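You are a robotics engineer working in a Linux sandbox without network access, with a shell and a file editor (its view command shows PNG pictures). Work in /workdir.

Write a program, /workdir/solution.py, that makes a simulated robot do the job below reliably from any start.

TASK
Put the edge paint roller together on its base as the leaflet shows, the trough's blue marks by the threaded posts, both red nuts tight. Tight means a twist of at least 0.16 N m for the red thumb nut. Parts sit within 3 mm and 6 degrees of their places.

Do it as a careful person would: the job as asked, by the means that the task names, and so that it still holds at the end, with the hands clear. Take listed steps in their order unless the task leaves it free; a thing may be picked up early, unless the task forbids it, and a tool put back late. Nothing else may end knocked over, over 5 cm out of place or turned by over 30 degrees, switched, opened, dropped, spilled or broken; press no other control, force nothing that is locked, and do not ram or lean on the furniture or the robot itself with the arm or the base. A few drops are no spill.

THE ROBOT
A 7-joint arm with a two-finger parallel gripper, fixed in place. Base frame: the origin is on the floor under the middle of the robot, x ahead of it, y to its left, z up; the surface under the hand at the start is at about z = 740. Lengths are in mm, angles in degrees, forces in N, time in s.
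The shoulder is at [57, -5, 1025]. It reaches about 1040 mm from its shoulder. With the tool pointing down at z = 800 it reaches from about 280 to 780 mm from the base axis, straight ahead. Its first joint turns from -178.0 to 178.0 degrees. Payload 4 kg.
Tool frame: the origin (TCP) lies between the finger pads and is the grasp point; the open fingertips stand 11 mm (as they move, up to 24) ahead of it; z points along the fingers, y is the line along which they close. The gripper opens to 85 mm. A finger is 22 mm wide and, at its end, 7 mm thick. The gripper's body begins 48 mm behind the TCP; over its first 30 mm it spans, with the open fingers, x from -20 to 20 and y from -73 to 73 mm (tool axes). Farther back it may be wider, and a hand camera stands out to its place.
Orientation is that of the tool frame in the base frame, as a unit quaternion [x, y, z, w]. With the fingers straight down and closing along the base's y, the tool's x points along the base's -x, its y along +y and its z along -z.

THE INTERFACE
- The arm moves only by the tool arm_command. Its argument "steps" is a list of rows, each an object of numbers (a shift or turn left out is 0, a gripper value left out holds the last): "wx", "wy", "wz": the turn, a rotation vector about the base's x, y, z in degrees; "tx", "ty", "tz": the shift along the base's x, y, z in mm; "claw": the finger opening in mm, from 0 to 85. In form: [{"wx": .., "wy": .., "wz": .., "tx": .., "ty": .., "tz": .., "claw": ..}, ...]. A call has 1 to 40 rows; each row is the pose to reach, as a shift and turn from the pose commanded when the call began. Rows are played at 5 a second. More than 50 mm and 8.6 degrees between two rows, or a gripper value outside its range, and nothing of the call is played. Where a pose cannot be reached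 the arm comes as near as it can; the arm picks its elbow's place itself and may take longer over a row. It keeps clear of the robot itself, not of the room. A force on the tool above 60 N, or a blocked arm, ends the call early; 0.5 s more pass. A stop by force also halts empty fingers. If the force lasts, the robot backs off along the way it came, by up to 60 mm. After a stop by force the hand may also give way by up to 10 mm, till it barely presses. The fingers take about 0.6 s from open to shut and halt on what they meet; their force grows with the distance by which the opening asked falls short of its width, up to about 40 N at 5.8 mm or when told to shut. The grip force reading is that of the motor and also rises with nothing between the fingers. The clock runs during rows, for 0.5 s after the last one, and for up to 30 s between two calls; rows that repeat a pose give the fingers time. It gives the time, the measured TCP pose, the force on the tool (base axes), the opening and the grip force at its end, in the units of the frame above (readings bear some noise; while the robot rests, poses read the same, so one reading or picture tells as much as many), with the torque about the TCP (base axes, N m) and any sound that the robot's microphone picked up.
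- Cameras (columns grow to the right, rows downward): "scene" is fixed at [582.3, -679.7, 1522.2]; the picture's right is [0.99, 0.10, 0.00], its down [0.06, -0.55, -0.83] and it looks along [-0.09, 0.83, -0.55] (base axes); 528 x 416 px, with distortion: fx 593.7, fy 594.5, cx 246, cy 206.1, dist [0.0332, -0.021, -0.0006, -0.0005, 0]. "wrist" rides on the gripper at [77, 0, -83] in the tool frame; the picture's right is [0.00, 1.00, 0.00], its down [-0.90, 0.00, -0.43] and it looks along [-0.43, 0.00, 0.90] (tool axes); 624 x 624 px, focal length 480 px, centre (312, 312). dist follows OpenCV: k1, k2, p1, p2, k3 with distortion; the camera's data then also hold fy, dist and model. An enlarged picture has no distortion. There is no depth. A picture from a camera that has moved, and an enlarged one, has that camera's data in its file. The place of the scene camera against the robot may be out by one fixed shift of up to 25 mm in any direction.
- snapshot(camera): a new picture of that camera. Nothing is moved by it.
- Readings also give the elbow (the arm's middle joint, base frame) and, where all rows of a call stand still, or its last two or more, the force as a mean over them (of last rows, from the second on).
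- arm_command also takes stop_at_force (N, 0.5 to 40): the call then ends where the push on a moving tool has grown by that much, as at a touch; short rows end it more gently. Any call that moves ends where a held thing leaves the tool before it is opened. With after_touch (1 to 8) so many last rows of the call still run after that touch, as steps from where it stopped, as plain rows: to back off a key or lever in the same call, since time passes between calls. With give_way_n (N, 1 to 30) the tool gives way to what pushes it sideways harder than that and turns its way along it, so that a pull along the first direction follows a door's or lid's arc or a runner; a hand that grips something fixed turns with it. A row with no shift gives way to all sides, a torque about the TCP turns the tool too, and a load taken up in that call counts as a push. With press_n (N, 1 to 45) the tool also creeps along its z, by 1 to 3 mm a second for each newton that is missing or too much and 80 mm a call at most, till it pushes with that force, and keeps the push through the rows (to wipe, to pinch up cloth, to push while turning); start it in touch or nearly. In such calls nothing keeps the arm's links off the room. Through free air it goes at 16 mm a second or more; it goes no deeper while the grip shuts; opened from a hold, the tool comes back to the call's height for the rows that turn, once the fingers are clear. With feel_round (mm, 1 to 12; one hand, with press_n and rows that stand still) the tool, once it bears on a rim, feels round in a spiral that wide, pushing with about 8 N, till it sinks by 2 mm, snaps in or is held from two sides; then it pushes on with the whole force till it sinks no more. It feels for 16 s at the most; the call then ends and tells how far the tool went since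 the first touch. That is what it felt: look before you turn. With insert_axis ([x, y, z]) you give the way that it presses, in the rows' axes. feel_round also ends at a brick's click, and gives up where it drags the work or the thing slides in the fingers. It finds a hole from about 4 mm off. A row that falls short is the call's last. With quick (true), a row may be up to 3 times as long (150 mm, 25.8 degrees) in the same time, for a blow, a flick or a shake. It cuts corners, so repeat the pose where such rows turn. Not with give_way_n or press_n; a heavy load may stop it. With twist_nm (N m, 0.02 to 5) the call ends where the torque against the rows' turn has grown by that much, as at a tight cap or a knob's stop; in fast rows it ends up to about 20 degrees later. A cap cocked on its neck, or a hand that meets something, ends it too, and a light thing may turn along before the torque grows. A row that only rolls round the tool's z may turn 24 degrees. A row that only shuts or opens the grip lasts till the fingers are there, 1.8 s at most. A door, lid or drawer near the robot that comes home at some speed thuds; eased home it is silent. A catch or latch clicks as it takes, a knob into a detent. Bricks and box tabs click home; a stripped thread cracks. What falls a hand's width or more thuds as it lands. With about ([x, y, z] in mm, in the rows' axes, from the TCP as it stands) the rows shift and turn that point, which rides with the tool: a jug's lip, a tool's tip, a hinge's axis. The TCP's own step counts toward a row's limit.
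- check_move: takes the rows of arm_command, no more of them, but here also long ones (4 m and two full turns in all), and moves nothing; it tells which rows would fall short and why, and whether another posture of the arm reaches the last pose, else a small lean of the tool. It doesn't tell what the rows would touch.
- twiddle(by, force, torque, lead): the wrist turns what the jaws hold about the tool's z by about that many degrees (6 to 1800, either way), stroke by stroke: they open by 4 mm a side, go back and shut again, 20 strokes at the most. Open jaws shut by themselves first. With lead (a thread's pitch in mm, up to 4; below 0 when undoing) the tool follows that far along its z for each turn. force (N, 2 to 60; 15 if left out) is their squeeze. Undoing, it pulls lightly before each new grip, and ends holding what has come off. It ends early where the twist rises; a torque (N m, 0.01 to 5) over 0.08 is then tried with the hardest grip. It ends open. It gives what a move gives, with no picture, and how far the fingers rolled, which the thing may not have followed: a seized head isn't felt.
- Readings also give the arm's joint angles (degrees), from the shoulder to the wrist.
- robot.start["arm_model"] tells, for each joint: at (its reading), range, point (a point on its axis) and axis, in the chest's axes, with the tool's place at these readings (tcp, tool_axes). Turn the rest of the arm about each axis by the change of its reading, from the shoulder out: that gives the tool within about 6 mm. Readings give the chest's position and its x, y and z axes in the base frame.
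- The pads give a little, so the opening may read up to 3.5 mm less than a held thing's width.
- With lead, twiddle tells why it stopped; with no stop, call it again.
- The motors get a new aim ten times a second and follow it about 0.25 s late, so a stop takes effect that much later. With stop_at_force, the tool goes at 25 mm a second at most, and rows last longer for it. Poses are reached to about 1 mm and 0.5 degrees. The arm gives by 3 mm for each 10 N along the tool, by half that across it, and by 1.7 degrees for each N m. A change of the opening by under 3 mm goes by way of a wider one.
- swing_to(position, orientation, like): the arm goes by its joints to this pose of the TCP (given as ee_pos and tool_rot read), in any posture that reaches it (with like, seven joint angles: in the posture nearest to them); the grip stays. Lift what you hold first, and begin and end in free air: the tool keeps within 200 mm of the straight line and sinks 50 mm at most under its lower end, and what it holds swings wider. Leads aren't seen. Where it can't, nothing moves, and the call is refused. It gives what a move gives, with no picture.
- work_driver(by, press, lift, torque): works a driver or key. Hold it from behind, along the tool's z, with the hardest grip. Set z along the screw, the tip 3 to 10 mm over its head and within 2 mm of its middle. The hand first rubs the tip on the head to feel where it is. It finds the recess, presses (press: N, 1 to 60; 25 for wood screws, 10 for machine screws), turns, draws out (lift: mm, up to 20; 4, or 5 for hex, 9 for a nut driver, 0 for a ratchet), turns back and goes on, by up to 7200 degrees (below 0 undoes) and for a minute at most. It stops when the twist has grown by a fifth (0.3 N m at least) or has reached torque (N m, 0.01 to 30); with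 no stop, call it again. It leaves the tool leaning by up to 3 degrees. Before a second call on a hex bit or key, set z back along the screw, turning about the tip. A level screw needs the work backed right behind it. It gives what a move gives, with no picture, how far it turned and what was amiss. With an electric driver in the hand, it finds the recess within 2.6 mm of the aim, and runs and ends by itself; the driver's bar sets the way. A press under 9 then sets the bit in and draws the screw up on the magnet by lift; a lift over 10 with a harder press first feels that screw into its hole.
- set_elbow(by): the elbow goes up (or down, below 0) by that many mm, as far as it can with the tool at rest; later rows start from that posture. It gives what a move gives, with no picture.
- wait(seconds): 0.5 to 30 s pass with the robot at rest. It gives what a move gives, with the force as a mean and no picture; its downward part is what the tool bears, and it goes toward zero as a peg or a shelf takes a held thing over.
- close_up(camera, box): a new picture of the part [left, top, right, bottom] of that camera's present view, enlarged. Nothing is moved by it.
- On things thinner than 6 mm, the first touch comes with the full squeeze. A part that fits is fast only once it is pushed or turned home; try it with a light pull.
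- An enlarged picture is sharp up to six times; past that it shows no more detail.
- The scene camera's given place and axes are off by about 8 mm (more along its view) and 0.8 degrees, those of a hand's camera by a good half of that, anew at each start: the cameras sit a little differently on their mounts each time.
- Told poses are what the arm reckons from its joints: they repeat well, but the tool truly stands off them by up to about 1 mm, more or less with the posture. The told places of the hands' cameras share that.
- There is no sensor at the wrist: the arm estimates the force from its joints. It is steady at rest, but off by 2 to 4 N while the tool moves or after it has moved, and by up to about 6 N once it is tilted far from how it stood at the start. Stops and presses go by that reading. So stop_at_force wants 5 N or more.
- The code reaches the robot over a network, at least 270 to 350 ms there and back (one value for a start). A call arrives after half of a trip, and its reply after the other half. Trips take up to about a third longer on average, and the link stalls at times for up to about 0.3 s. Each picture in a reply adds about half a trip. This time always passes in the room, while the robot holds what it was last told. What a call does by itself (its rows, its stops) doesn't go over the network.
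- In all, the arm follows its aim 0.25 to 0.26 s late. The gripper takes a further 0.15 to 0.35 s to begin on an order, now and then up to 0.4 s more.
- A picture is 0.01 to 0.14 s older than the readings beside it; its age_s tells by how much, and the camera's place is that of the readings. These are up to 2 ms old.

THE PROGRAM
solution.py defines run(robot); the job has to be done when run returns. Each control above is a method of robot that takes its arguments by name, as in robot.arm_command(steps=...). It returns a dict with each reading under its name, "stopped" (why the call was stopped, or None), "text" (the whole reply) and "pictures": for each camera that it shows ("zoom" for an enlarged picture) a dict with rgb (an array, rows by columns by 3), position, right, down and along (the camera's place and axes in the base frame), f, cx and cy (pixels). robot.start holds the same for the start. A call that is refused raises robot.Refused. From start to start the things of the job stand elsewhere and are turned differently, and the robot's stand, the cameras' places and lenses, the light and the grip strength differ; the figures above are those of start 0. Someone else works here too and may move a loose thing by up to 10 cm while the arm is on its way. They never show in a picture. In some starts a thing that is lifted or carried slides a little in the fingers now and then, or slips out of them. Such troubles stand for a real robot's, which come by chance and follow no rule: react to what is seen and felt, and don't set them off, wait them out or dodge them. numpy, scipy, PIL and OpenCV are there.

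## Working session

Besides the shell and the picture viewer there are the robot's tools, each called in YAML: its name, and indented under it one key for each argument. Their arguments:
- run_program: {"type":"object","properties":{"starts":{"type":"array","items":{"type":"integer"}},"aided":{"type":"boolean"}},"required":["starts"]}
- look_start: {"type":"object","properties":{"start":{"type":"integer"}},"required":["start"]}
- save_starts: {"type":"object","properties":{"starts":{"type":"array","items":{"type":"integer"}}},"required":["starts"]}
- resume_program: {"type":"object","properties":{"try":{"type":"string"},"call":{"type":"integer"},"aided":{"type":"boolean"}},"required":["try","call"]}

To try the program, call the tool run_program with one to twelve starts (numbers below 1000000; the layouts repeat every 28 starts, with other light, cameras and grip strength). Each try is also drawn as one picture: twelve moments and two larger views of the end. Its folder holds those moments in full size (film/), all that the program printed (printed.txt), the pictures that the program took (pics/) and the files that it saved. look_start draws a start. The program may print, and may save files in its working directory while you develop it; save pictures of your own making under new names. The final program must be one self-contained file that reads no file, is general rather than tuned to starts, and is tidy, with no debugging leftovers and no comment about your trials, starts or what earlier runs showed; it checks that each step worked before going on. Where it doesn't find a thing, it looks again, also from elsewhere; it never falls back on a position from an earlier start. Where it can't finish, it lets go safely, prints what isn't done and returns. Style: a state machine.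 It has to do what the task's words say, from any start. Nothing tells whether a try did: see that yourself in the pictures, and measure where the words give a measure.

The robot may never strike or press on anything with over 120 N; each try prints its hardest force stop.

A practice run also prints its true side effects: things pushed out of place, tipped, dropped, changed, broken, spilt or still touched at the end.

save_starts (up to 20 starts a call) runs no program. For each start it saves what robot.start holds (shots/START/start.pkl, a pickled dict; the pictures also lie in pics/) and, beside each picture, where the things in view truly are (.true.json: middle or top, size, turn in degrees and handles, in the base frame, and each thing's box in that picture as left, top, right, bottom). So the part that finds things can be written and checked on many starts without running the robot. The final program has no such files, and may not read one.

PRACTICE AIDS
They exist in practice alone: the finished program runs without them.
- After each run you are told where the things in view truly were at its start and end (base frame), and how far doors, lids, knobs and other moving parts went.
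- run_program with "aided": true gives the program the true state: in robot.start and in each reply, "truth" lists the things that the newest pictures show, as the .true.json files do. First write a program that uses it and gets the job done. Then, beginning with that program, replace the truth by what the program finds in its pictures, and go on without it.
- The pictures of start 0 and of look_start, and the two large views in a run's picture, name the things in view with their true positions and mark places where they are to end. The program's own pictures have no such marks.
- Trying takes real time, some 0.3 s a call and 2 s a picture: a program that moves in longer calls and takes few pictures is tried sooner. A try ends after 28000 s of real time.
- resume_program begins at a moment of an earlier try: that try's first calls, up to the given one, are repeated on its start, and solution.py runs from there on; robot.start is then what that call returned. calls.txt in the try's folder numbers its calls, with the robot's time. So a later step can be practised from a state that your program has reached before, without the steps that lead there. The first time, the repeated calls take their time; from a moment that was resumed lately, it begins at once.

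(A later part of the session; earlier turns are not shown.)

```bash
cd /workdir; cat dev/src/70_job.py
```

```text
# ------------------------------------------------------------------ the job

class Job:
    """The state machine. Each state is a method that returns the next one.

    locate -> choose -> approach -> grasp -> transport -> align -> insert -> release
    (-> tighten) -> verify -> choose ... -> inspect -> withdraw. A step that fails
    leads to recover; search, rearrange and put_down deal with parts that are lost,
    have fallen over or sit badly in the fingers.
    """

    MAX_SETBACKS = 14
    TORQUES = (0.28,) * 6 + (0.22,) * 3

    def __init__(self, robot):
        self.arm = Arm(robot)
        self.eye = Eye(robot, self.arm)
        self.bench = Bench(robot, self.arm, self.eye)
        self.planner = Planner(self.arm, self.bench)
        self.seat = None    # the next seat to fill
        self.target = None  # where the part goes: to that seat, or ASIDE
        self.part = None
        self.plan = None
        self.held = None    # the part's pose in the tool frame
        self.retries = 0    # setbacks since the part was gripped
        self.setbacks = collections.Counter()

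    def run(self):
        state = self.locate
        while state:
            try:
                state = state()
            except Trouble as trouble:
                print(f"{self.seat.name if self.seat else 'base'}: {trouble}")
                state = None if state == self.withdraw else self.unless_worn_out(self.recover)
        undone = [seat.name for seat in SEATS if seat not in self.bench.fitted]
        print("Not done: " + ", ".join(undone) if undone else "All parts sit in their places and both nuts are tight.")

    # Helpers

    def unless_worn_out(self, state, setbacks=1):
        self.setbacks[self.seat] += setbacks
        return state if self.setbacks[self.seat] < self.MAX_SETBACKS else self.withdraw

    def holding(self):
        return self.held is not None and self.arm.opening > 1.2

    def check_hold(self):
        if not self.holding():
            raise Trouble("it slipped out of the fingers")

    def tool_for(self, height):
        """The tool pose that has the held part at a height over its goal."""
        return shift(z=height) @ self.plan.goal @ inverse(self.held)

    def height(self):
        return offset(self.plan.goal, self.arm.pose @ self.held, self.part.kind.shape.centre)[2]

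    def seat_goals(self, view=None):
        pose = self.bench.seat_pose(self.seat, view)
        return [pose @ same for same in self.seat.kind.symmetries]

    def table_goals(self, kind, spot, stances):
        """Poses on a spot of the table. A part on its side is laid so that the hand can right it by leaning sideways."""
        away = unit(self.arm.outward(spot))
        poses = [turn(yaw * Z) @ stance for stance in stances for yaw in np.arange(0, kind.period(stance), 30)]
        return [kind.resting(shift(*spot) @ pose, self.bench.table) @ same
                for pose in poses if abs(pose[:3, 2] @ away) < 0.3 for same in kind.symmetries]

    def rise(self, height, pace=10.0, **options):
        if not self.arm.move(shift(z=height) @ self.arm.aim, pace, **options):
            raise Trouble(f"the hand could not rise ({self.arm.stopped})")

    @staticmethod
    def hover(tool):
        return shift(z=20) @ tool @ shift(z=-28)

    def reach_down(self, tool):
        """Brings the open fingers down to a pose, with their pads sliding along themselves."""
        above = shift(*25 * unit(Z - tool[2, 1] * tool[:3, 1])) @ tool
        self.arm.play(Arm.line(self.arm.aim, above, 5) + Arm.line(above, tool, 4), stop_at_force=9)
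        if self.arm.stopped and apart(self.arm.pose, tool)[0] > 1.5:
            raise Trouble("the fingers met something on their way down")

    def look_at_goal(self, *more):
        shape = self.part.kind.shape
        around = carry(self.plan.goal, shape.centre) + circle(50, 8)
        hosts = [self.bench.fitted[host].hull for host in self.target.hosts]
        return self.eye.look(np.vstack([carry(self.plan.goal, shape.hull), around, *hosts, *more]))

    def above_seat(self, part):
        return part.middle - carry(self.bench.seat_pose(self.seat), part.kind.shape.centre)

    def on_post(self, part):
        step = self.above_seat(part)
        return part.kind is NUT and np.linalg.norm(step[:2]) < 4 and abs(step[2]) < THREAD_START + 3

    # States

    def locate(self):
        """Finds the base, fits the hand camera on it, and looks for the parts."""
        self.bench.find_base()
        self.bench.calibrate()
        self.bench.review(self.bench.base.middle, Bench.ALL_ROUND, trusting=True)
        return self.choose

    def choose(self):
        """Picks the next seat, a part for it and a grip."""
        seat = next((seat for seat in SEATS if seat not in self.bench.fitted), None)
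        if seat is None:
            return self.inspect
        self.seat = self.target = seat
        parts = self.bench.loose(seat.kind)
        if not parts:
            return self.search
        for part in parts:
            if self.on_post(part):
                self.part = part
                return self.tighten
            if self.bench.in_seat(seat, part):
                self.bench.fitted[seat] = part
                return self.choose
        plans = [(part, self.planner.best(part, self.seat_goals(), part.kind.grips)) for part in parts]
        self.part, self.plan = min(plans, key=lambda pair: (not self.bench.on_base(pair[0]), pair[1].cost))
        return self.approach if self.plan.cost < Planner.AWKWARD else self.rearrange

    def search(self):
        """Looks for a missing part, farther and farther round the base."""
        aside = 30 * circle(1, 5)[self.setbacks[self.seat] % 5]
        for pattern in (Bench.ALL_ROUND, Bench.FAR_ROUND):
            self.bench.review(self.bench.base.middle + aside, pattern)
            if self.bench.loose(self.seat.kind):
                return self.choose
        return self.unless_worn_out(self.search, 6)

    def rearrange(self):
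        """No good grip leads to the seat: puts the part down nearer to upright, or clears a neighbour away."""
        neighbours = [t for t in self.bench.loose(*PARTS) if t is not self.part
                      and np.linalg.norm(t.middle - self.part.middle) < t.kind.shape.radius + self.part.kind.shape.radius + 25]
        for part in [self.part] + neighbours:
            kind, grips = part.kind, self.planner.open_grips(part)
            for stance, spot in itertools.product(kind.stances, self.bench.free_spots(part)):
                plans = [(self.planner.best(part, self.table_goals(kind, spot, kind.tipped(stance, angle)), grips), angle)
                         for angle in (0, 15, 30, 45)]
                plan, _ = min(plans, key=lambda pair: pair[0].cost + (pair[1] / 10) ** 2)
                if plan.grip:
                    self.part, self.plan, self.target = part, plan, ASIDE
                    return self.unless_worn_out(self.approach)
        self.unless_worn_out(None, 4)
        raise Trouble("it cannot be gripped where it lies")

    def approach(self):
        """Hovers over the part and makes sure of where it lies."""
        part = self.part
        tool = self.planner.taking_pose(part, self.plan.grip)
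        self.arm.travel(self.hover(tool), self.bench.table + 135, self.plan.opening)
        view = self.eye.look(part.middle + 1.3 * (part.hull - part.middle))
        others = blockers(part, self.bench.things)
        pose, _ = track(view, part.kind.shape, part.pose, 5, ON_TABLE, others, swing=6)
        if likeness(view, part.kind, pose, others) < 0.55:
            raise Trouble("it is not where it was")
        part.pose = pose
        return self.grasp

    def grasp(self):
        grip = self.plan.grip
        self.reach_down(self.planner.taking_pose(self.part, grip))
        self.arm.set_claw(0)
        if not (max(2.0, grip.width - 3.8 if grip.square else 0) < self.arm.opening < grip.width + 2):
            self.arm.set_claw(self.plan.opening)
            raise Trouble("the fingers did not close on it as planned")
        self.held, self.retries = inverse(grip.pose), 0
        return self.transport

    def transport(self):
        """Lifts the part and takes it over its goal."""
        self.rise(20, 5, stop_at_force=12)
        self.check_hold()
        hang = self.arm.pose[2, 3] - carry(self.arm.pose @ self.held, self.part.kind.shape.hull)[:, 2].min()
        self.arm.travel(self.tool_for(self.target.entry + 14), self.bench.table + THREADED_TOP + 17 + max(hang, 25))
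        return self.align

    def align(self):
        """Sees how the part sits in the fingers and where its seat is, and brings the one over the other."""
        part, shape = self.part, self.part.kind.shape
        freedom, swing = (ON_AXLE, 0) if part.kind is ROLLER else (IN_HAND if self.plan.grip.square else PIVOTING, 20)
        for _ in range(5):
            self.check_hold()
            view = self.look_at_goal(carry(self.arm.pose @ self.held, shape.hull))
            part.pose, share = track(view, shape, view.tool @ self.held, 12, freedom, (), view.tool @ frame(X, Z, -Y), swing)
            if share > 0.5:
                self.held = inverse(view.tool) @ part.pose
            if self.target is ASIDE:
                return self.lower
            if share <= 0.5:
                raise Trouble("it was not recognised in the fingers")
            self.bench.follow_base(view)
            self.plan.goal = min(self.seat_goals(view), key=lambda goal: apart(goal, part.pose)[1])
            if self.arm.posture(self.tool_for(0))[0] < -1:
                return self.put_down
            step = offset(part.pose, self.plan.goal, shape.centre)
            if np.linalg.norm(step[:2]) < 2.5 and np.linalg.norm(step[3:]) < 3:
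                return self.insert
            self.arm.move(self.tool_for(self.target.entry + 8), 4)
        raise Trouble("it could not be lined up")

    def insert(self):
        """Lowers the part gently, and feels for the way in where it catches."""
        entry = self.seat.entry
        home = THREAD_START + 1.3 if self.seat.kind is NUT else 1.7
        stations = [self.arm.aim] + [self.tool_for(h) for h in (entry + 3, entry - 4, min(3, entry - 4), -0.5)]
        self.arm.play([pose for start, end, pace in zip(stations, stations[1:], (2.5, 1.5, 4, 1.5))
                       for pose in Arm.line(start, end, pace)], stop_at_force=7)
        caught = np.inf
        while self.holding() and home < self.height() < caught - 6:
            caught = self.height()
            self.arm.move(self.tool_for(-0.5), 1.5, stop_at_force=7)
            if self.holding() and self.height() > home:
                self.arm.play([self.arm.aim] * 2, press_n=10, feel_round=2.5, insert_axis=[0, 0, -1])
                self.arm.relax()
        self.check_hold()
        if self.height() > home:
            raise Trouble("it does not go in")
        return self.release

    def put_down(self):
        """Picks a spot on the table for a part that cannot be fitted as it is held."""
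        part, grip = self.part, Grip(inverse(self.held), self.arm.opening)
        for stance, angle, spot in itertools.product(part.kind.stances, (0, 15, 30), self.bench.free_spots(part)):
            goals = self.table_goals(part.kind, spot, part.kind.tipped(stance, angle))
            costs = [self.planner.placing_cost(part, grip, shift(z=5) @ goal) for goal in goals]
            if np.isfinite(costs).any():
                self.plan.goal, self.target = goals[np.argmin(costs)], ASIDE
                return self.unless_worn_out(self.transport)
        raise Trouble("there is no room to put it down")

    def lower(self):
        """Sets the part on the table, as near to its goal as the hand has room for."""
        tool, planned = self.tool_for(0), self.plan.goal @ self.plan.grip.pose
        if carry(tool, WRIST.hull)[:, 2].min() < self.bench.table + 2:
            tool = self.part.kind.resting(planned @ self.held, self.bench.table) @ inverse(self.held)
        above, down = shift(z=5) @ tool, shift(z=-0.3) @ tool
        self.arm.play(Arm.line(self.arm.aim, above, 3) + Arm.line(above, down, 1), stop_at_force=5)
        self.plan.goal = self.arm.pose @ self.held
        return self.release

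    def release(self):
        self.arm.set_claw(self.arm.opening + Planner.RELEASE)
        height, self.held, self.part.pose = self.height(), None, self.plan.goal
        if self.target.kind is NUT:
            self.part.pose = shift(z=height) @ self.plan.goal
            return self.tighten
        self.arm.play(Arm.line(self.arm.aim, self.arm.aim @ shift(z=-28), 8) + [self.hover(self.arm.aim)])
        if self.target is ASIDE:
            self.bench.forget(self.part)
            return self.recover
        return self.verify

    def tighten(self):
        """Centres the hand on a nut and screws it down till the torque is reached with no more turning."""
        nut, post = self.part, self.bench.seat_pose(self.seat)
        self.plan = Plan(NUT.grips[0], NUT.grips[0].width + 10, post, 0.0)
        tool = tool_pose((*post[:2, 3], nut.pose[2, 3] + 4.5 + fingertip(self.plan.grip.width)),
                         heading(self.arm.aim[:3, 1]) - 90)
        if apart(self.arm.aim, tool)[0] > 20:
            self.arm.travel(shift(z=30) @ tool, self.bench.table + 135, self.plan.opening)
            self.reach_down(tool)
        else:
            self.arm.set_claw(self.plan.opening)
            self.arm.play(Arm.line(self.arm.aim, shift(z=2) @ tool, 3) + [tool])
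        for torque in self.TORQUES:
            reply = self.arm.call("twiddle", by=1800, lead=THREAD_PITCH, torque=torque, force=15)
            self.arm.read(reply, aim_lost=True)
            if "torque asked" in (self.arm.stopped or "") and reply["fingers rolled"] < 25:
                nut.pose = post
                self.rise(48)
                return self.verify
        raise Trouble("it does not get tight")

    def verify(self):
        """Looks whether the part sits in its seat."""
        view = self.look_at_goal()
        self.bench.follow_base(view)
        if not (self.bench.shows([view], self.part) and self.bench.in_seat(self.seat, self.part)):
            self.bench.forget(self.part)
            raise Trouble("it does not sit right")
        self.bench.fitted[self.seat] = self.part
        return self.choose

    def inspect(self):
        """Looks the assembly over from two sides. What is out of its seat counts as not done."""
        bench = self.bench
        views = bench.overlook(bench.base.middle, Bench.NEARBY[::2], bench.base.hull)
        bench.follow_base(views[0])
        for seat, thing in list(bench.fitted.items()):
            if not bench.covered(seat) and not (bench.shows(views, thing) and bench.in_seat(seat, thing)):
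                self.seat, self.part = seat, thing
                bench.forget(thing)
                raise Trouble("it is no longer in its seat")
        return self.withdraw if len(bench.fitted) == len(SEATS) else self.choose

    def recover(self):
        """Gets the hand clear and finds out how things stand."""
        if self.holding():
            self.retries += 1
            if self.retries < 4:
                self.arm.move(shift(z=np.clip(self.target.entry - self.height(), 5, 70)) @ self.arm.aim, 5, stop_at_force=12)
                return self.transport if self.retries == 1 else self.put_down
            self.let_go()
        if self.held is not None:
            self.part.pose, self.held = self.arm.pose @ self.held, None
            self.bench.forget(self.part)
        self.arm.move(shift(z=max(5.0, self.bench.table + 135 - self.arm.aim[2, 3])) @ self.arm.aim, 10)
        if self.seat is None:
            return self.locate
        self.arm.set_claw(OPEN)
        self.bench.review((self.part or self.bench.base).middle, Bench.NEARBY)
        return self.inspect if self.bench.fitted else self.choose

    def let_go(self):
        """Lowers the held part till it rests on something, and opens the fingers."""
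        self.arm.move(shift(z=self.bench.table - self.arm.aim[2, 3]) @ self.arm.aim, 3, stop_at_force=5)
        self.arm.set_claw(self.arm.opening + Planner.RELEASE)

    def withdraw(self):
        """Ends with the hand empty and clear of the work."""
        if self.holding():
            with contextlib.suppress(Trouble):
                self.put_down()
                self.transport()
            self.let_go()
        self.rise(max(1.0, self.bench.table + 220 - self.arm.aim[2, 3]))
        return None


def run(robot):
    Job(robot).run()
```

```bash
cd /workdir; cat dev/src/60_bench.py dev/src/55_plan.py
```

```text
# ---------------------------------------------------------------- the bench

class Ground:
    """A map of where the table was seen bare, and where things that are no part of the job stand."""

    PITCH, HALF = 6.0, 80

    def __init__(self, centre):
        self.corner = centre - self.PITCH * self.HALF * (X + Y)
        self.size = (2 * self.HALF + 1,) * 2
        self.points = self.corner + self.PITCH * np.indices((*self.size, 1)).reshape(3, -1).T
        self.bare, self.explained = np.zeros((2, len(self.points)), bool)
        self.cluttered = np.zeros(self.size)

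    def smoothed(self, cells):
        return cv2.medianBlur(cells.reshape(self.size).astype(np.uint8), 3)

    def distance_to(self, things):
        probes = np.vstack([carry(thing.pose, thing.kind.shape.probes) for thing in things])
        return KDTree(probes[:, :2]).query(self.points[:, :2])[0]

    def note(self, views, things):
        for view in views:
            plain = view.sees(self.points) & (view.edge_distance(self.points) > 4)
            self.bare |= plain & view.coloured(self.points, BARE)
            self.explained |= self.bare | plain & view.coloured(self.points, BLACK)
        for thing in things:
            self.explained |= thing.kind.shape.depth(carry(inverse(thing.pose), self.points)) < 25
        self.cluttered = self.smoothed(~self.explained)

    def clutter(self, points):
        """The share of the points that lie over unknown things."""
        cells = np.clip((points - self.corner)[:, :2] / self.PITCH + 0.5, 0, 2 * self.HALF).astype(int)
        return self.cluttered[tuple(cells.T)].mean()

    def room(self, things):
        """For each point, the radius of bare table round it."""
        bare = cv2.distanceTransform(self.smoothed(self.bare), cv2.DIST_L2, 5).ravel()
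        return np.minimum(self.PITCH * bare, self.distance_to(things))


class Bench:
    """What is known of the things on the table, and how to look for them."""

    ROUGH_TABLE = 740.0
    LOOKOUT = 410.0

    # Places to look from, as steps outward and to the left.
    CLOSE = ((-40, 0), (-10, -140), (-150, 20), (-10, 140))
    NEARBY = ((10, -90), (-120, 0), (10, 90))
    ALL_ROUND = ((40, -200), (40, 0), (40, 200), (-120, 200), (-120, 0), (-120, -200))
    FAR_ROUND = ((-40, -340), (130, -300), (130, -100), (130, 100), (130, 300), (-40, 360),
                 (-200, 300), (-40, 110), (-200, 100), (-200, -100), (-40, -110), (-200, -300))

    def __init__(self, robot, arm, eye):
        self.robot, self.arm, self.eye = robot, arm, eye
        self.table = self.ROUGH_TABLE
        self.base = None
        self.things = []
        self.fitted = {}
        self.ground = None

    def loose(self, *kinds):
        return [t for t in self.things if t.kind in kinds and t not in self.fitted.values()]

    def missing(self, kind):
        return max(1, sum(seat.kind is kind for seat in SEATS)) - sum(t.kind is kind for t in self.things)

    def forget(self, thing):
        self.things = [t for t in self.things if t is not thing]
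        self.fitted = {seat: t for seat, t in self.fitted.items() if t is not thing}

    # Looking

    def lookout_pose(self, point):
        """The tool pose that looks straight down on a point from above all that stands on the table."""
        away = self.arm.outward(point)
        point = np.r_[self.arm.shoulder[:2], self.table] + unit(away) * np.clip(np.linalg.norm(away), 330, 780)
        return self.eye.pose_for(point, heading(away) + 180, 25, self.LOOKOUT, 0)

    def overlook(self, centre, pattern, points=None):
        """Views from a pattern of places round a centre, enlarged to the points if there are any."""
        outward = turn(heading(self.arm.outward(centre)) * Z)
        views = []
        for step in pattern:
            self.arm.travel(self.lookout_pose(centre + carry(outward, (*step, 0))), self.table + 150)
            views.append(self.eye.look(points))
        return views

    def tiles(self, middles, kind):
        """Tiles to search, on the table and on what a part can lie on."""
        flat = middles * (1, 1, 0) + self.table * Z
        tiles = [flat]
        for thing in self.things if kind in PARTS else ():
            local, shape = carry(inverse(thing.pose), flat), thing.kind.shape
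            over = np.all(np.abs(local[:, :2]) < shape.hull.max(axis=0)[:2] + TILE / 2, axis=1)
            tiles += [flat[over] + (thing.pose[2, 3] + z - self.table) * Z for z in SHELVES.get(thing.kind, ())]
        return np.vstack(tiles)

    def make_out(self, kind, views, middle, known):
        """The pose of a thing that lies near a point in enlarged views, or None."""
        tiles = self.tiles(middle + circle(TILE / np.sqrt(2), 8)[1::2], kind)
        best, found = 0.62, None
        for stances in (kind.stances, kind.attitudes) if kind in PARTS else (kind.stances[:1],):
            for score, pose, _ in candidates(views, kind, tiles, stances, known) if best < 0.92 else ():
                if score > best and carry(pose, kind.shape.hull)[:, 2].min() > self.table - 1.5:
                    best, found = score + 0.08, pose
        return found

    def find(self, kind, views, tiles, stances, known, trusting=True):
        """Yields the things of a kind that the views show. A doubtful find gets a closer look."""
        known, tried = list(known), []
        for score, pose, count in candidates(views, kind, tiles, stances, known):
            middle = carry(pose, kind.shape.centre)
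            if score < 0.5 or len(tried) >= 2 + self.missing(kind):
                return
            if gap_between(kind.shape, pose, known) < -2 or any(np.linalg.norm(middle - old) < 30 for old in tried):
                continue
            if score < 0.78 or count < 2 or not trusting:
                tried.append(middle)
                close = self.overlook(middle, self.CLOSE, middle + circle(kind.shape.radius + 40, 8))
                pose = self.make_out(kind, close, middle, known)
            if pose is not None:
                known.append(Thing(kind, pose))
                yield known[-1]

    def green_patches(self):
        """Where the first pictures show something like the base, the likeliest first."""
        patches = []
        for picture in self.robot.start["pictures"].values():
            view = View(picture, camera_pose(picture))
            green = cv2.morphologyEx(view.mask(GREEN), cv2.MORPH_OPEN, np.ones((3, 3), np.uint8))
            for outline in cv2.findContours(green, cv2.RETR_EXTERNAL, cv2.CHAIN_APPROX_NONE)[0]:
                points = view.on_level(outline[:, 0], self.table + DECK)
                area, middle = cv2.contourArea(points[:, :2].astype(np.float32)), points.mean(axis=0)
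                if area > 3000 and 250 < np.linalg.norm(self.arm.outward(middle)) < 780:
                    patches.append((abs(np.log(area / 21000)), middle))
        return [middle for _, middle in sorted(patches, key=lambda patch: patch[0])[:4]]

    def find_base(self):
        ahead = 600 * unit(self.arm.outward(np.array(self.robot.start["ee_pos"])))
        places = self.green_patches() + [carry(turn(angle * Z), ahead) for angle in (0, 25, -25, 50)]
        self.arm.unwind(self.lookout_pose(places[0]))
        self.arm.set_claw(OPEN)
        self.eye.find_pads(self.eye.look())
        for place in places:
            views = self.overlook(place, self.NEARBY)
            tiles = self.tiles(place + lattice(220, TILE), BASE)
            self.base = next(self.find(BASE, views, tiles, BASE.stances[:1], []), None)
            if self.base:
                self.things = [self.base]
                ring = carry(self.base.pose, circle(115, 200))
                self.eye.white = np.median(np.vstack([v.rgb[v.cells(ring[v.sees(ring)])] for v in views]), axis=0)
                return
        raise Trouble("the base was not found")

    def calibrate(self):
        """Looks at the base from several sides to fit the camera's mount and the table's height."""
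        outward = heading(self.arm.outward(self.base.middle))
        wide, close = [self.eye.look()], []
        for yaw, pitch, distance in ((-150, 25, 300), (-100, 10, 250), (-40, -10, 270), (-260, 10, 250), (-320, -10, 270)):
            self.arm.travel(self.eye.pose_for(self.base.middle, outward + yaw, pitch, distance), self.table + 150)
            close.append(self.eye.look(self.base.hull))
        wide.append(self.eye.look())
        self.base.pose = self.eye.calibrate(wide, close, BASE.shape, self.base.pose)
        self.table = self.base.pose[2, 3]
        self.ground = Ground(self.base.pose[:3, 3])

    def review(self, centre, pattern, trusting=False):
        """Looks round a centre, forgets what is no longer there, and looks for what is missing."""
        views = self.overlook(centre, pattern)
        for thing in self.loose(BASE, BOARD, *PARTS):
            score, pose, count = settle(views, thing.kind, thing.pose, ON_TABLE, blockers(thing, self.things))
            if count and thing is self.base:
                if score < 0.6:
                    tiles = self.tiles(thing.middle + lattice(150, TILE), BASE)
                    pose = next(self.find(BASE, views, tiles, BASE.stances[:1], []), thing).pose
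                self.move_base(pose)
            elif count and score < 0.55:
                self.forget(thing)
            elif count > 1:
                thing.pose = pose
        radius = np.linalg.norm(pattern, axis=1).max() + (60 if pattern is self.NEARBY else 220)
        wanted = [(BOARD, BOARD.stances[:1], radius + 90)] + [(kind, kind.stances[:1], radius) for kind in PARTS]
        wanted += [(kind, kind.stances[1:], radius) for kind in PARTS] + [(kind, kind.attitudes, 125) for kind in PARTS]
        for kind, stances, reach in wanted:
            known = [self.base] if kind is BOARD else self.things
            finds = self.find(kind, views, self.tiles(centre + lattice(reach, TILE), kind), stances, known, trusting)
            self.things += itertools.islice(finds, self.missing(kind))
        self.ground.note(views, self.things)

    def free_spots(self, part):
        """Bare places on the table with room for a part, the handiest first."""
        points = self.ground.points
        room = self.ground.room([t for t in self.things if t is not part]) - part.kind.shape.radius
        worth = np.where(room > 0, np.minimum(room, 50), -np.inf) - 0.05 * np.linalg.norm(points - self.base.middle, axis=1)
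        worth -= 0.15 * np.abs(np.linalg.norm(self.arm.outward(points), axis=1) - 500)
        spots = []
        while len(spots) < 3 and worth.max() > -np.inf:
            spots.append(points[worth.argmax()])
            worth[np.linalg.norm(points - spots[-1], axis=1) < 50] = -np.inf
        return spots

    # The assembly

    def move_base(self, pose):
        change = pose @ inverse(self.base.pose)
        self.base.pose = pose
        for thing in self.fitted.values():
            thing.pose = change @ thing.pose

    def follow_base(self, view):
        """Fits the base, with all that is on it, to a view."""
        self.move_base(shift(*self.base.pose[:2, 3], self.table) @ turn(heading(self.base.pose[:3, 0]) * Z))
        pose, share = track(view, BASE.shape, self.base.pose, 4, STEADY, blockers(self.base, self.things))
        if share < 0.48:
            raise Trouble("the base is not where it was")
        self.move_base(pose)

    def seat_pose(self, seat, view=None):
        """Where a seat is. Parts that guide it have some play; a view tells how they stand."""
        pose = self.base.pose @ seat.pose
        if not seat.hosts:
            return pose
        hosts = [self.fitted[host] for host in seat.hosts]
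        for host in hosts if view else ():
            found, share = track(view, host.kind.shape, host.pose, 2, IN_SEAT, blockers(host, self.things))
            if share > 0.5:
                host.pose = found
        planned = np.vstack([carry(self.base.pose @ host.pose, host.kind.shape.hull) for host in seat.hosts])
        actual = np.vstack([carry(thing.kind.nearest(thing.pose, pose), thing.kind.shape.hull) for thing in hosts])
        before, after = (points[:, 0] + 1j * points[:, 1] for points in (planned, actual))
        spin = np.angle(np.vdot(before - before.mean(), after - after.mean()), deg=True)
        return shift(*actual.mean(axis=0)[:2]) @ turn(spin * Z) @ shift(*-planned.mean(axis=0)[:2]) @ pose

    def misfit(self, seat, thing):
        """How far a thing is from a seat: distance, and angle without any spin of a round part."""
        wanted = self.base.pose @ seat.pose
        distance, angle = apart(wanted, thing.kind.nearest(thing.pose, wanted), thing.kind.shape.centre)
        if thing.kind in SPIN_AXES:
            axis = SPIN_AXES[thing.kind]
            angle = np.degrees(np.arccos(min(1.0, abs((wanted[:3, :3] @ axis) @ (thing.pose[:3, :3] @ axis)))))
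        return distance, angle

    def on_base(self, thing):
        return np.all(np.abs(carry(inverse(self.base.pose), thing.middle)[:2]) < BASE.shape.hull.max(axis=0)[:2] + 10)

    def covered(self, seat):
        """Whether a seat is hidden by parts that would not fit if it were amiss."""
        above = {CHEEK: (ROLLER,), BEARING: (KEEPER,)}.get(seat.kind, ())
        return any(other.kind in above for other in self.fitted)

    def in_seat(self, seat, thing):
        distance, angle = self.misfit(seat, thing)
        return distance < 2.8 and angle < 5.5

    def shows(self, views, thing):
        """Whether the views show a thing about where it is thought to be. Its pose is fitted to them."""
        shape, others = thing.kind.shape, blockers(thing, self.things)
        pose, share = refine(views, shape, thing.pose, IN_SEAT, others)
        if share < 0.75:
            start, _ = track(views[0], shape, thing.pose, 4, IN_SEAT, others, swing=15 * (thing.kind is NUT))
            for freedom in (IN_SEAT, ANYHOW):
                fit = refine(views, shape, start, freedom, others)
                pose, share = fit if fit[1] > share + 0.1 else (pose, share)
        thing.pose = pose
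        return share > 0.5


# ------------------------------------------------------------ choosing grips

@dataclass
class Plan:
    """How a part is taken, and the pose in which it is to be left."""
    grip: Grip
    opening: float
    goal: np.ndarray
    cost: float


class Planner:
    """Weighs the grips on a part by room for the hand and by the arm's posture."""

    RELEASE = 6.0
    AWKWARD = 30.0

    def __init__(self, arm, bench):
        self.arm, self.bench = arm, bench

    def taking_pose(self, thing, grip):
        """The tool pose for a grip. At the end of its reach the hand leans a little sideways."""
        tool = thing.pose @ grip.pose
        if self.arm.posture(tool)[0] >= self.arm.MIN_SPARE + 2:
            return tool
        lean = offset(tool, self.arm.eased(tool, self.arm.MIN_SPARE + 2, tool[:3, 0]))
        return nudged(tool, lean, (fingertip(grip.width) - 5) * Z)

    def taking_cost(self, thing, grip):
        tool = self.taking_pose(thing, grip)
        skew = apart(tool, thing.pose @ grip.pose)[1]
        return grip.cost + 1.5 * skew + self.posture_cost(tool) if skew <= 10 else np.inf

    def posture_cost(self, tool):
        if tool[2, 2] > -0.45 or not self.arm.reaches(tool):
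            return np.inf
        spare, _, roll = self.arm.posture(tool)
        lean = 180 - tilt(tool)
        backward = max(0.0, -tool[:3, 2] @ unit(self.arm.outward(tool[:3, 3])))
        return (lean / 8 + (lean / 32) ** 3 + 12 * abs(tool[2, 1]) + max(0.0, 25 - spare) / 6
                + max(0.0, abs(roll) - 165) / 20 + self.arm.overhang(tool) / 25 + 12 * backward)

    def room_cost(self, tool, width, opening, things):
        """The cost of the hand standing at a pose, while its fingers go between an opening and a width."""
        fingers = fingers_shape(round(opening))
        floor = carry(tool, fingers_shape(round(width)).hull)[:, 2].min() - self.bench.table
        body = min(carry(tool, WRIST.hull)[:, 2].min() - self.bench.table, gap_between(WRIST, tool, things))
        if floor < 0.9 or body < 4:
            return np.inf
        gap = min(gap_between(fingers, tool, things), gap_between(fingers_shape(round(width)), tool, things))
        return np.inf if gap < 0.4 else 3 / gap + 25 / body + 15 * self.bench.ground.clutter(carry(tool, WRIST.probes))

    def others(self, thing):
        return [t for t in self.bench.things if t is not thing]

    def placing_cost(self, thing, grip, goal):
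        tool = goal @ grip.pose
        cost = 2 * self.posture_cost(tool)
        return cost if cost == np.inf else cost + self.room_cost(tool, grip.width, grip.width + self.RELEASE, self.others(thing))

    def from_above(self, pose, grips):
        """Those grips on a thing at a pose in which the hand points down and stays above the table."""
        return [grip for grip in grips if pose[2] @ grip.pose[:, 2] < -0.45
                and (grip.corners @ pose[2, :3]).min() + pose[2, 3] > self.bench.table + 0.9]

    def open_grips(self, thing):
        """All grips, however poor, for which the fingers have room where a thing lies."""
        return [grip for grip in self.from_above(thing.pose, thing.kind.all_grips + pinches(thing))
                if self.taking_cost(thing, grip) < np.inf
                and self.room_cost(self.taking_pose(thing, grip), grip.width, grip.width + 3, self.others(thing)) < np.inf]

    def best(self, thing, goals, grips):
        """The best plan to take a thing to one of the goal poses. It has no grip if there is no way."""
        @functools.lru_cache(maxsize=None)
        def room_to_take(grip):
            tool = self.taking_pose(thing, grip)
            return min((penalty + self.room_cost(tool, grip.width, grip.width + spare, self.others(thing)), grip.width + spare)
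                       for spare, penalty in ((16, 0.0), (10, 0.5), (6, 2.0), (3, 6.0)))

        def rough_cost(grip, goal):
            tool = goal @ grip.pose
            return taking[grip] + 2 * self.posture_cost(tool) + abs(self.arm.posture(tool)[2] - rolls[grip]) / 150

        taking = {grip: self.taking_cost(thing, grip) for grip in self.from_above(thing.pose, grips)}
        rolls = {grip: self.arm.posture(thing.pose @ grip.pose)[2] for grip, cost in taking.items() if cost < np.inf}
        options = [(rough_cost(grip, goal), grip, goal) for goal in goals for grip in self.from_above(goal, rolls)]
        best = Plan(None, OPEN, None, np.inf)
        for cost, grip, goal in sorted(options, key=lambda option: option[0]):
            if cost + 1.5 >= best.cost:
                break
            room, opening = room_to_take(grip)
            if cost + room + 0.7 < best.cost:
                cost += room + self.room_cost(goal @ grip.pose, grip.width, grip.width + self.RELEASE, self.others(thing))
                if cost < best.cost:
                    best = Plan(grip, opening, goal, cost)
        return best
```

```bash
cd /workdir; cat dev/src/00_head.py dev/src/10_shape.py dev/src/20_parts.py dev/src/22_hand.py
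```

```text
"""Puts the edge paint roller together on its base.

Lengths are in mm, angles in degrees, forces in N. A pose is a 4 x 4 matrix.
"""
import collections
import contextlib
import functools
import itertools
from dataclasses import dataclass, field

import cv2
import numpy as np
from scipy.optimize import least_squares
from scipy.spatial import ConvexHull, KDTree
from scipy.spatial.transform import Rotation

# ---------------------------------------------------------------- geometry

X, Y, Z = np.eye(3)


def unit(v):
    v = np.asarray(v, float)
    return v / (np.linalg.norm(v, axis=-1, keepdims=True) + 1e-12)


def turn(rotvec):
    """The pose that turns about the origin by a rotation vector."""
    pose = np.eye(4)
    pose[:3, :3] = cv2.Rodrigues(np.radians(np.asarray(rotvec, float)))[0]
    return pose


def shift(x=0.0, y=0.0, z=0.0):
    pose = np.eye(4)
    pose[:3, 3] = x, y, z
    return pose


def frame(x_axis, y_axis, z_axis, origin=(0, 0, 0)):
    pose = np.eye(4)
    pose[:3] = np.column_stack([x_axis, y_axis, z_axis, origin])
    return pose


def inverse(pose):
    rot = pose[:3, :3]
    return frame(*rot, -rot.T @ pose[:3, 3])


def carry(pose, points):
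    return np.asarray(points, float) @ pose[:3, :3].T + pose[:3, 3]


def nudged(pose, step, pivot=(0, 0, 0)):
    """The pose shifted by step[:3] and turned by step[3:] about its own point pivot."""
    centre = carry(pose, pivot)
    return shift(*(centre + step[:3])) @ turn(step[3:]) @ shift(*-centre) @ pose


def offset(start, end, pivot=(0, 0, 0)):
    """The step with which nudged takes start to end."""
    spin = Rotation.from_matrix(end[:3, :3] @ start[:3, :3].T).as_rotvec(degrees=True)
    return np.r_[carry(end, pivot) - carry(start, pivot), spin]


def apart(start, end, pivot=(0, 0, 0)):
    """Distance and angle between two poses."""
    step = offset(start, end, pivot)
    return np.linalg.norm(step[:3]), np.linalg.norm(step[3:])


def tilt(pose):
    """The angle between a pose's z axis and the vertical."""
    return np.degrees(np.arccos(np.clip(pose[2, 2], -1, 1)))


def heading(v):
    return np.degrees(np.arctan2(v[1], v[0]))


def wrap(angle):
    return (angle + 180) % 360 - 180


# ------------------------------------------------------------------ shapes

UPRIGHT = np.eye(4)
ALONG_X = frame(Y, Z, X)
ALONG_Y = frame(Z, X, Y)


class Shape:
    """A rigid thing: convex solids, and sampled edges that a camera can see.

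    An edge sample holds the centre of its rounding, its tangent, the normals
    of the two faces that meet there and the radius of the rounding.
    """

    def __init__(self, spacing, fewest=1):
        self.spacing, self.fewest = spacing, fewest
        self.samples = np.zeros((0, 13))
        self.solids = []
        self.corners = []
        self.bores = []

    def _edge(self, at, points, tangent, first, second, radius):
        points, tangent, first, second = np.broadcast_arrays(points, tangent, first, second)
        bend = 1 + np.sum(first * second, axis=1, keepdims=True)
        core = carry(at, points - radius * (first + second) / bend)
        axes = [v @ at[:3, :3].T for v in (tangent, first, second)]
        rows = np.column_stack([core, *axes, np.full(len(core), radius)])
        self.samples = np.vstack([self.samples, rows])

    def line(self, a, b, first, second, radius=0.0, at=UPRIGHT, trim=0.0):
        a, b = np.array(a, float), np.array(b, float)
        length, tangent = np.linalg.norm(b - a) - 2 * trim, unit(b - a)
        count = max(self.fewest, int(length / self.spacing + 0.37))
        steps = trim + length * (np.arange(count) + 0.5) / count
        self._edge(at, a + steps[:, None] * tangent, tangent, first, second, radius)

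    def ring(self, size, z, face, radius=0.0, at=UPRIGHT, hole=False):
        count = max(14, int(2 * np.pi * size / self.spacing))
        angle = 2 * np.pi * (np.arange(count) + 0.5) / count
        out = np.column_stack([np.cos(angle), np.sin(angle), np.zeros(count)])
        if hole:
            self.bores += range(len(self.samples), len(self.samples) + count)
        self._edge(at, size * out + z * Z, np.cross(Z, out), face * Z, -out if hole else out, radius)

    def solid(self, outline, low, high, at=UPRIGHT):
        """A convex prism without edges; the outline runs anticlockwise."""
        points = np.column_stack([outline, np.zeros(len(outline))])
        sides = np.cross(unit(np.roll(points, -1, axis=0) - points), Z)
        normals = np.vstack([sides, Z, -Z]) @ at[:3, :3].T
        levels = np.r_[np.sum(sides * points, axis=1), high, -low] + normals @ at[:3, 3]
        self.solids.append((normals, levels))
        self.corners.append(carry(at, np.vstack([points + low * Z, points + high * Z])))
        return points, sides

    def prism(self, outline, low, high, radius=0.0, at=UPRIGHT, uprights=True):
        points, sides = self.solid(outline, low, high, at)
        for i, (a, b) in enumerate(zip(points, np.roll(points, -1, axis=0))):
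            self.line(a + high * Z, b + high * Z, sides[i], Z, radius, at, radius)
            self.line(a + low * Z, b + low * Z, sides[i], -Z, radius, at, radius)
            if uprights:
                self.line(a + low * Z, a + high * Z, sides[i - 1], sides[i], radius, at, radius)

    def box(self, xs, ys, zs, radius=0.0, at=UPRIGHT, edges=True):
        (x0, x1), (y0, y1) = sorted(xs), sorted(ys)
        outline = [(x0, y0), (x1, y0), (x1, y1), (x0, y1)]
        if edges:
            self.prism(outline, *zs, radius, at)
        else:
            self.solid(outline, *zs, at)

    def flanks(self, size, low, high, at=UPRIGHT, trim=0.0):
        """The two outlines of a cylinder, wherever it is seen from."""
        for a, b in ((low, high), (high, low)):
            self.line(a * Z, b * Z, 0 * Z, 0 * Z, size, at, trim)

    def cylinder(self, size, low, high, radius=0.0, at=UPRIGHT, ends=(-1, 1), smooth=True):
        self.solid(polygon(size, 12), low, high, at)
        if smooth:
            self.flanks(size, low, high, at, radius)
        for face in ends:
            self.ring(size, high if face > 0 else low, face, radius, at)

    def depth(self, points):
        """How far points lie outside the shape (below 0: inside)."""
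        return np.min([np.max(points @ n.T - d, axis=-1) for n, d in self.solids], axis=0)

    def finish(self):
        """Drops the samples that are buried, or lie on a flat seam between solids."""
        core, tangent, first, second, radius = np.split(self.samples, [3, 6, 9, 12], axis=1)
        bend = 1 + np.sum(first * second, axis=1, keepdims=True)
        sharp = core + radius * (first + second) / bend
        angle = 2 * np.pi * (np.arange(24) + 0.5)[:, None, None] / 24
        around = sharp + 0.1 * (np.cos(angle) * first + np.sin(angle) * np.cross(tangent, first))
        filled = np.sum(self.depth(around) < 0, axis=0)
        keep = ~first.any(axis=1) | ((filled != 12) & (filled != 24))
        keep[self.bores] = True
        self.samples = self.samples[keep]
        self.hull = np.vstack(self.corners)
        self.probes = np.vstack([self.hull, sharp[keep][::2], [c.mean(axis=0) for c in self.corners]])
        self.centre = (self.hull.min(axis=0) + self.hull.max(axis=0)) / 2
        self.radius = np.linalg.norm(self.hull - self.centre, axis=1).max()
        cloud = self.centre + np.ptp(self.hull, axis=0) * (np.arange(3000)[:, None] * (0.81917, 0.67104, 0.5497) % 1 - 0.5)
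        self.inside = cloud[self.depth(cloud) < -1][:40]
        self.mass_centre = cloud[self.depth(cloud) < 0].mean(axis=0)
        return self

    def hides(self, points, eye, margin):
        """Which points the shape, grown by margin, hides from the eye."""
        hidden = np.zeros(len(points), bool)
        for normals, levels in self.solids:
            near = points @ normals.T - levels - margin
            slope = normals @ eye - levels - margin - near
            cross = -near / np.where(np.abs(slope) < 1e-9, 1e-9, slope)
            enter = np.where(slope <= -1e-9, cross, 0).max(axis=1)
            leave = np.where(slope > -1e-9, cross, 1).min(axis=1)
            hidden |= np.maximum(enter, 0) < np.minimum(leave, 1)
        return hidden

    def visible(self, eye):
        """Indices, places and weights of the edge samples that show from the eye."""
        core, tangent, first, second, radius = np.split(self.samples, [3, 6, 9, 12], axis=1)
        sight = unit(eye - core)
        facing = np.array([np.sum(first * sight, axis=1), np.sum(second * sight, axis=1)])
        crease = facing.min(axis=0) > 0
        side = unit(np.cross(tangent, sight))
        side[np.sum(side * (first + second), axis=1) < 0] *= -1
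        side[crease] = unit(first + second)[crease]
        points, rounding = core + radius * side, radius * first.any(axis=1, keepdims=True)
        seen = facing.max(axis=0) >= 0
        seen[seen] = ~self.hides((points + 0.45 * rounding * unit(first + second))[seen], eye, -0.1)
        weight = np.where(crease, 0.6 / (1 + 4 * rounding[:, 0] ** 2), 1.0)
        return np.flatnonzero(seen), points[seen], weight[seen]


def polygon(size, count):
    angle = 2 * np.pi * np.arange(count) / count
    return size * np.column_stack([np.cos(angle), np.sin(angle)])


def circle(size, count):
    return np.column_stack([polygon(size, count), np.zeros(count)])


def lattice(reach, pitch, first=X, second=Y):
    """Steps within a circle in the plane of two axes."""
    count = int(reach / pitch)
    a, b = np.mgrid[-count:count + 1, -count:count + 1].reshape(2, -1, 1) * pitch
    steps = a * first + b * second
    return steps[np.linalg.norm(steps, axis=1) <= reach + 1e-6]


def span(half):
    return -half, half


# ----------------------------------------------------------------- the kit

HALF_TURN = turn(180 * Z)
BOTH_SIDES = (UPRIGHT, HALF_TURN)

# On the base: x runs across the trough, y toward the threaded posts, z up from the table.
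DECK = 14.0
POST_X, THREADED_Y, PLAIN_Y = 42.0, 37.0, -11.0
THREADED_TOP, PLAIN_TOP = 81.0, 72.0
THREAD_START, THREAD_PITCH = 6.5, 1.0
AXLE_Y = (THREADED_Y + PLAIN_Y) / 2


def base_shape():
    shape = Shape(3.0)
    shape.box(span(74.9), span(65.9), (0, DECK), 1.7)
    for side in BOTH_SIDES:
        shape.prism([(DECK, 26.5), (18, 26.5), (20, 28.5), (20, 32), (DECK, 32)], -47, 47, at=side @ ALONG_Y)
        shape.prism([(53.5, DECK), (60, DECK), (60, 20), (55.5, 20), (53.5, 18)], -20, 20, at=side @ ALONG_X)
    for x in span(POST_X):
        for y, top in ((THREADED_Y, THREADED_TOP), (PLAIN_Y, PLAIN_TOP)):
            shape.cylinder(3, DECK, top - 1.5, at=shift(x, y), ends=())
            shape.ring(2, top, 1, at=shift(x, y))
    return shape.finish()


def board_shape():
    shape = Shape(4.0)
    shape.box(span(66), span(115), (0, 6), 0.5)
    for side in BOTH_SIDES:
        shape.box(span(62), (16, 24), (6, 14), 0.3, at=shift(y=-80) @ side)
        shape.box((3.2, 9.8), span(18), (6, 20), 0.3, at=side)
        shape.box(span(10), (17, 23), (6, 12), at=shift(y=85) @ side, edges=False)
    return shape.finish()


def trough_shape():
    shape = Shape(2.5)
    shape.box(span(24), span(51), (0, 3), edges=False)
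    for side in BOTH_SIDES:
        shape.box((23, 26), span(51), (0, 30), at=side, edges=False)
        shape.box(span(24), (50, 53), (0, 30), at=side, edges=False)
        for x, y, z, out, face in ((26, 53, 30, 1, Z), (26, 53, 0, 1, -Z), (23, 50, 30, -1, Z)):
            shape.line((x, -48, z), (x, 48, z), out * X, face, 1.4, side)
            shape.line((-21, y, z), (21, y, z), out * Y, face, 1.4, side)
    for sign in (1, -1):
        for ys, top in (((34.5, 37.5), 30), ((43.5, 46.5), 30), ((-15, -12), 29.2)):
            shape.box((19 * sign, 23 * sign), ys, (3, top))
    return shape.finish()


def cheek_shape():
    shape = Shape(2.0)
    shape.box(span(6.92), span(8.5), (0, 30))
    for side in BOTH_SIDES:
        shape.box(span(6.92), (8.5, 33.9), (0, 45.9), at=side)
        for z, face in ((45.9, 1), (0, -1)):
            shape.ring(3.8, z, face, at=side @ shift(y=24), hole=True)
    return shape.finish()


def bearing_shape():
    shape = Shape(1.2)
    shape.box(span(10.5), span(4.5), (0, 4.9))
    for side in BOTH_SIDES:
        shape.prism([(4.5, 0), (7.95, 0), (7.95, 15.45), (6, 15.45), (4.5, 13.9)], -10.5, 10.5, at=side @ ALONG_X)
        for sign in (1, -1):
            shape.box((7.6 * sign, 10.5 * sign), (7.95, 12), (0, 15.4), 0.4, at=side)
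    return shape.finish()


def wiper_shape():
    shape = Shape(4.0, fewest=12)
    shape.box(span(22.5), span(2.5), (0, 42), 1)
    return shape.finish()


def roller_shape():
    shape = Shape(2.0)
    axle = shift(z=22) @ ALONG_X
    shape.cylinder(22, -15, 15, at=axle, smooth=False)
    for side in BOTH_SIDES:
        shape.cylinder(4, 15, 26.5, at=side @ axle, ends=())
        shape.cylinder(7, 26.5, 30.5, at=side @ axle)
        shape.cylinder(4, 30.5, 57, 0.8, at=side @ axle, ends=(1,))
    return shape.finish()


def keeper_shape():
    shape = Shape(2.0)
    shape.box(span(7.94), span(33.95), (0, 7.9))
    for side in BOTH_SIDES:
        for z, face in ((7.9, 1), (0, -1)):
            shape.ring(3.8, z, face, at=side @ shift(y=24), hole=True)
    return shape.finish()


def nut_shape():
    shape = Shape(1.5)
    shape.prism(polygon(13.03, 12), 3, 15, uprights=False)
    shape.cylinder(6, 0, 3, ends=(-1,))
    for z, face in ((15, 1), (0, -1)):
        shape.ring(3.3, z, face, hole=True)
    return shape.finish()


def lid_shape():
    shape = Shape(2.0)
    shape.box(span(22), span(16.2), (0, 6))
    shape.box(span(26), span(20), (6, 9), 0.9)
    shape.cylinder(6.95, 9, 24, 1.1, ends=(1,))
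    shape.ring(6.95, 9.2, -1)
    return shape.finish()


# ---------------------------------------------------------------- the hand

OPEN = 85.0
PAD_THICKNESS, PAD_LENGTH = 6.7, 37.5
CAMERA_REACH = 115.0


def fingertip(opening):
    """How far the fingertips stand ahead of the TCP; they swing on links."""
    return np.sqrt(57.15 ** 2 - (opening / 2 - 5.6) ** 2) - 32.45


def pad_outline(tip):
    return [(tip - PAD_LENGTH, -11), (tip - 5, -11), (tip - 1.5, -9.5), (tip, -6),
            (tip, 6), (tip - 1.5, 9.5), (tip - 5, 11), (tip - PAD_LENGTH, 11)]


def pads_shape(opening):
    """The edges of the finger pads, by which the hand camera finds its own place."""
    shape = Shape(1.0)
    inner, tip = opening / 2, fingertip(opening)
    outer, heel = inner + PAD_THICKNESS, tip - PAD_LENGTH
    for side in BOTH_SIDES:
        shape.solid(pad_outline(tip), inner, outer, at=side @ ALONG_Y)
        shape.line((-6, inner, tip), (6, inner, tip), -Y, Z, at=side)
        for x in span(11):
            out = np.sign(x) * X
            shape.line((x, inner, tip), (x, outer, tip), out, Z, 5, side)
            shape.line((x, inner + 2, heel), (x, outer, heel), out, -Z, at=side)
            shape.line((x, inner, heel), (x, inner, tip - 5), out, -Y, at=side)
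            shape.line((x, outer, heel), (x, outer, tip - 5), out, Y, at=side)
    return shape.finish()


@functools.lru_cache(maxsize=None)
def fingers_shape(opening):
    shape = Shape(5.0)
    inner, tip = opening / 2, fingertip(opening)
    for side in BOTH_SIDES:
        shape.prism(pad_outline(tip), inner, inner + PAD_THICKNESS, at=side @ ALONG_Y)
        shape.prism([(inner + 5, tip - 46), (inner + 31, tip - 46), (inner + 13.5, tip - 9), (inner + 5, tip - 6)],
                    -10, 10, at=side @ ALONG_X)
        shape.prism([(6, -100), (73, -100), (73, -60), (inner + 32, tip - 45), (inner + 3, tip - 42)],
                    -19.5, 19.5, at=side @ ALONG_X)
    shape.box(span(20), span(30), (-100, -60))
    return shape.finish()


def wrist_shape():
    """The gripper's body, the wrist and the cameras on them."""
    shape = Shape(10.0)
    shape.prism(polygon(50, 8), -330, -75)
    shape.box((35, CAMERA_REACH), span(28), (-128, -62))
    shape.box((0, 92), span(50), (-180, -130))
    shape.box((-68, -30), span(22), (-140, -80))
    return shape.finish()


WRIST = wrist_shape()


def tool_pose(position, yaw, pitch=0.0):
    """Fingers down, with the camera on the side opposite to the heading yaw."""
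    return shift(*position) @ turn(yaw * Z) @ turn((180 + pitch) * Y)
```

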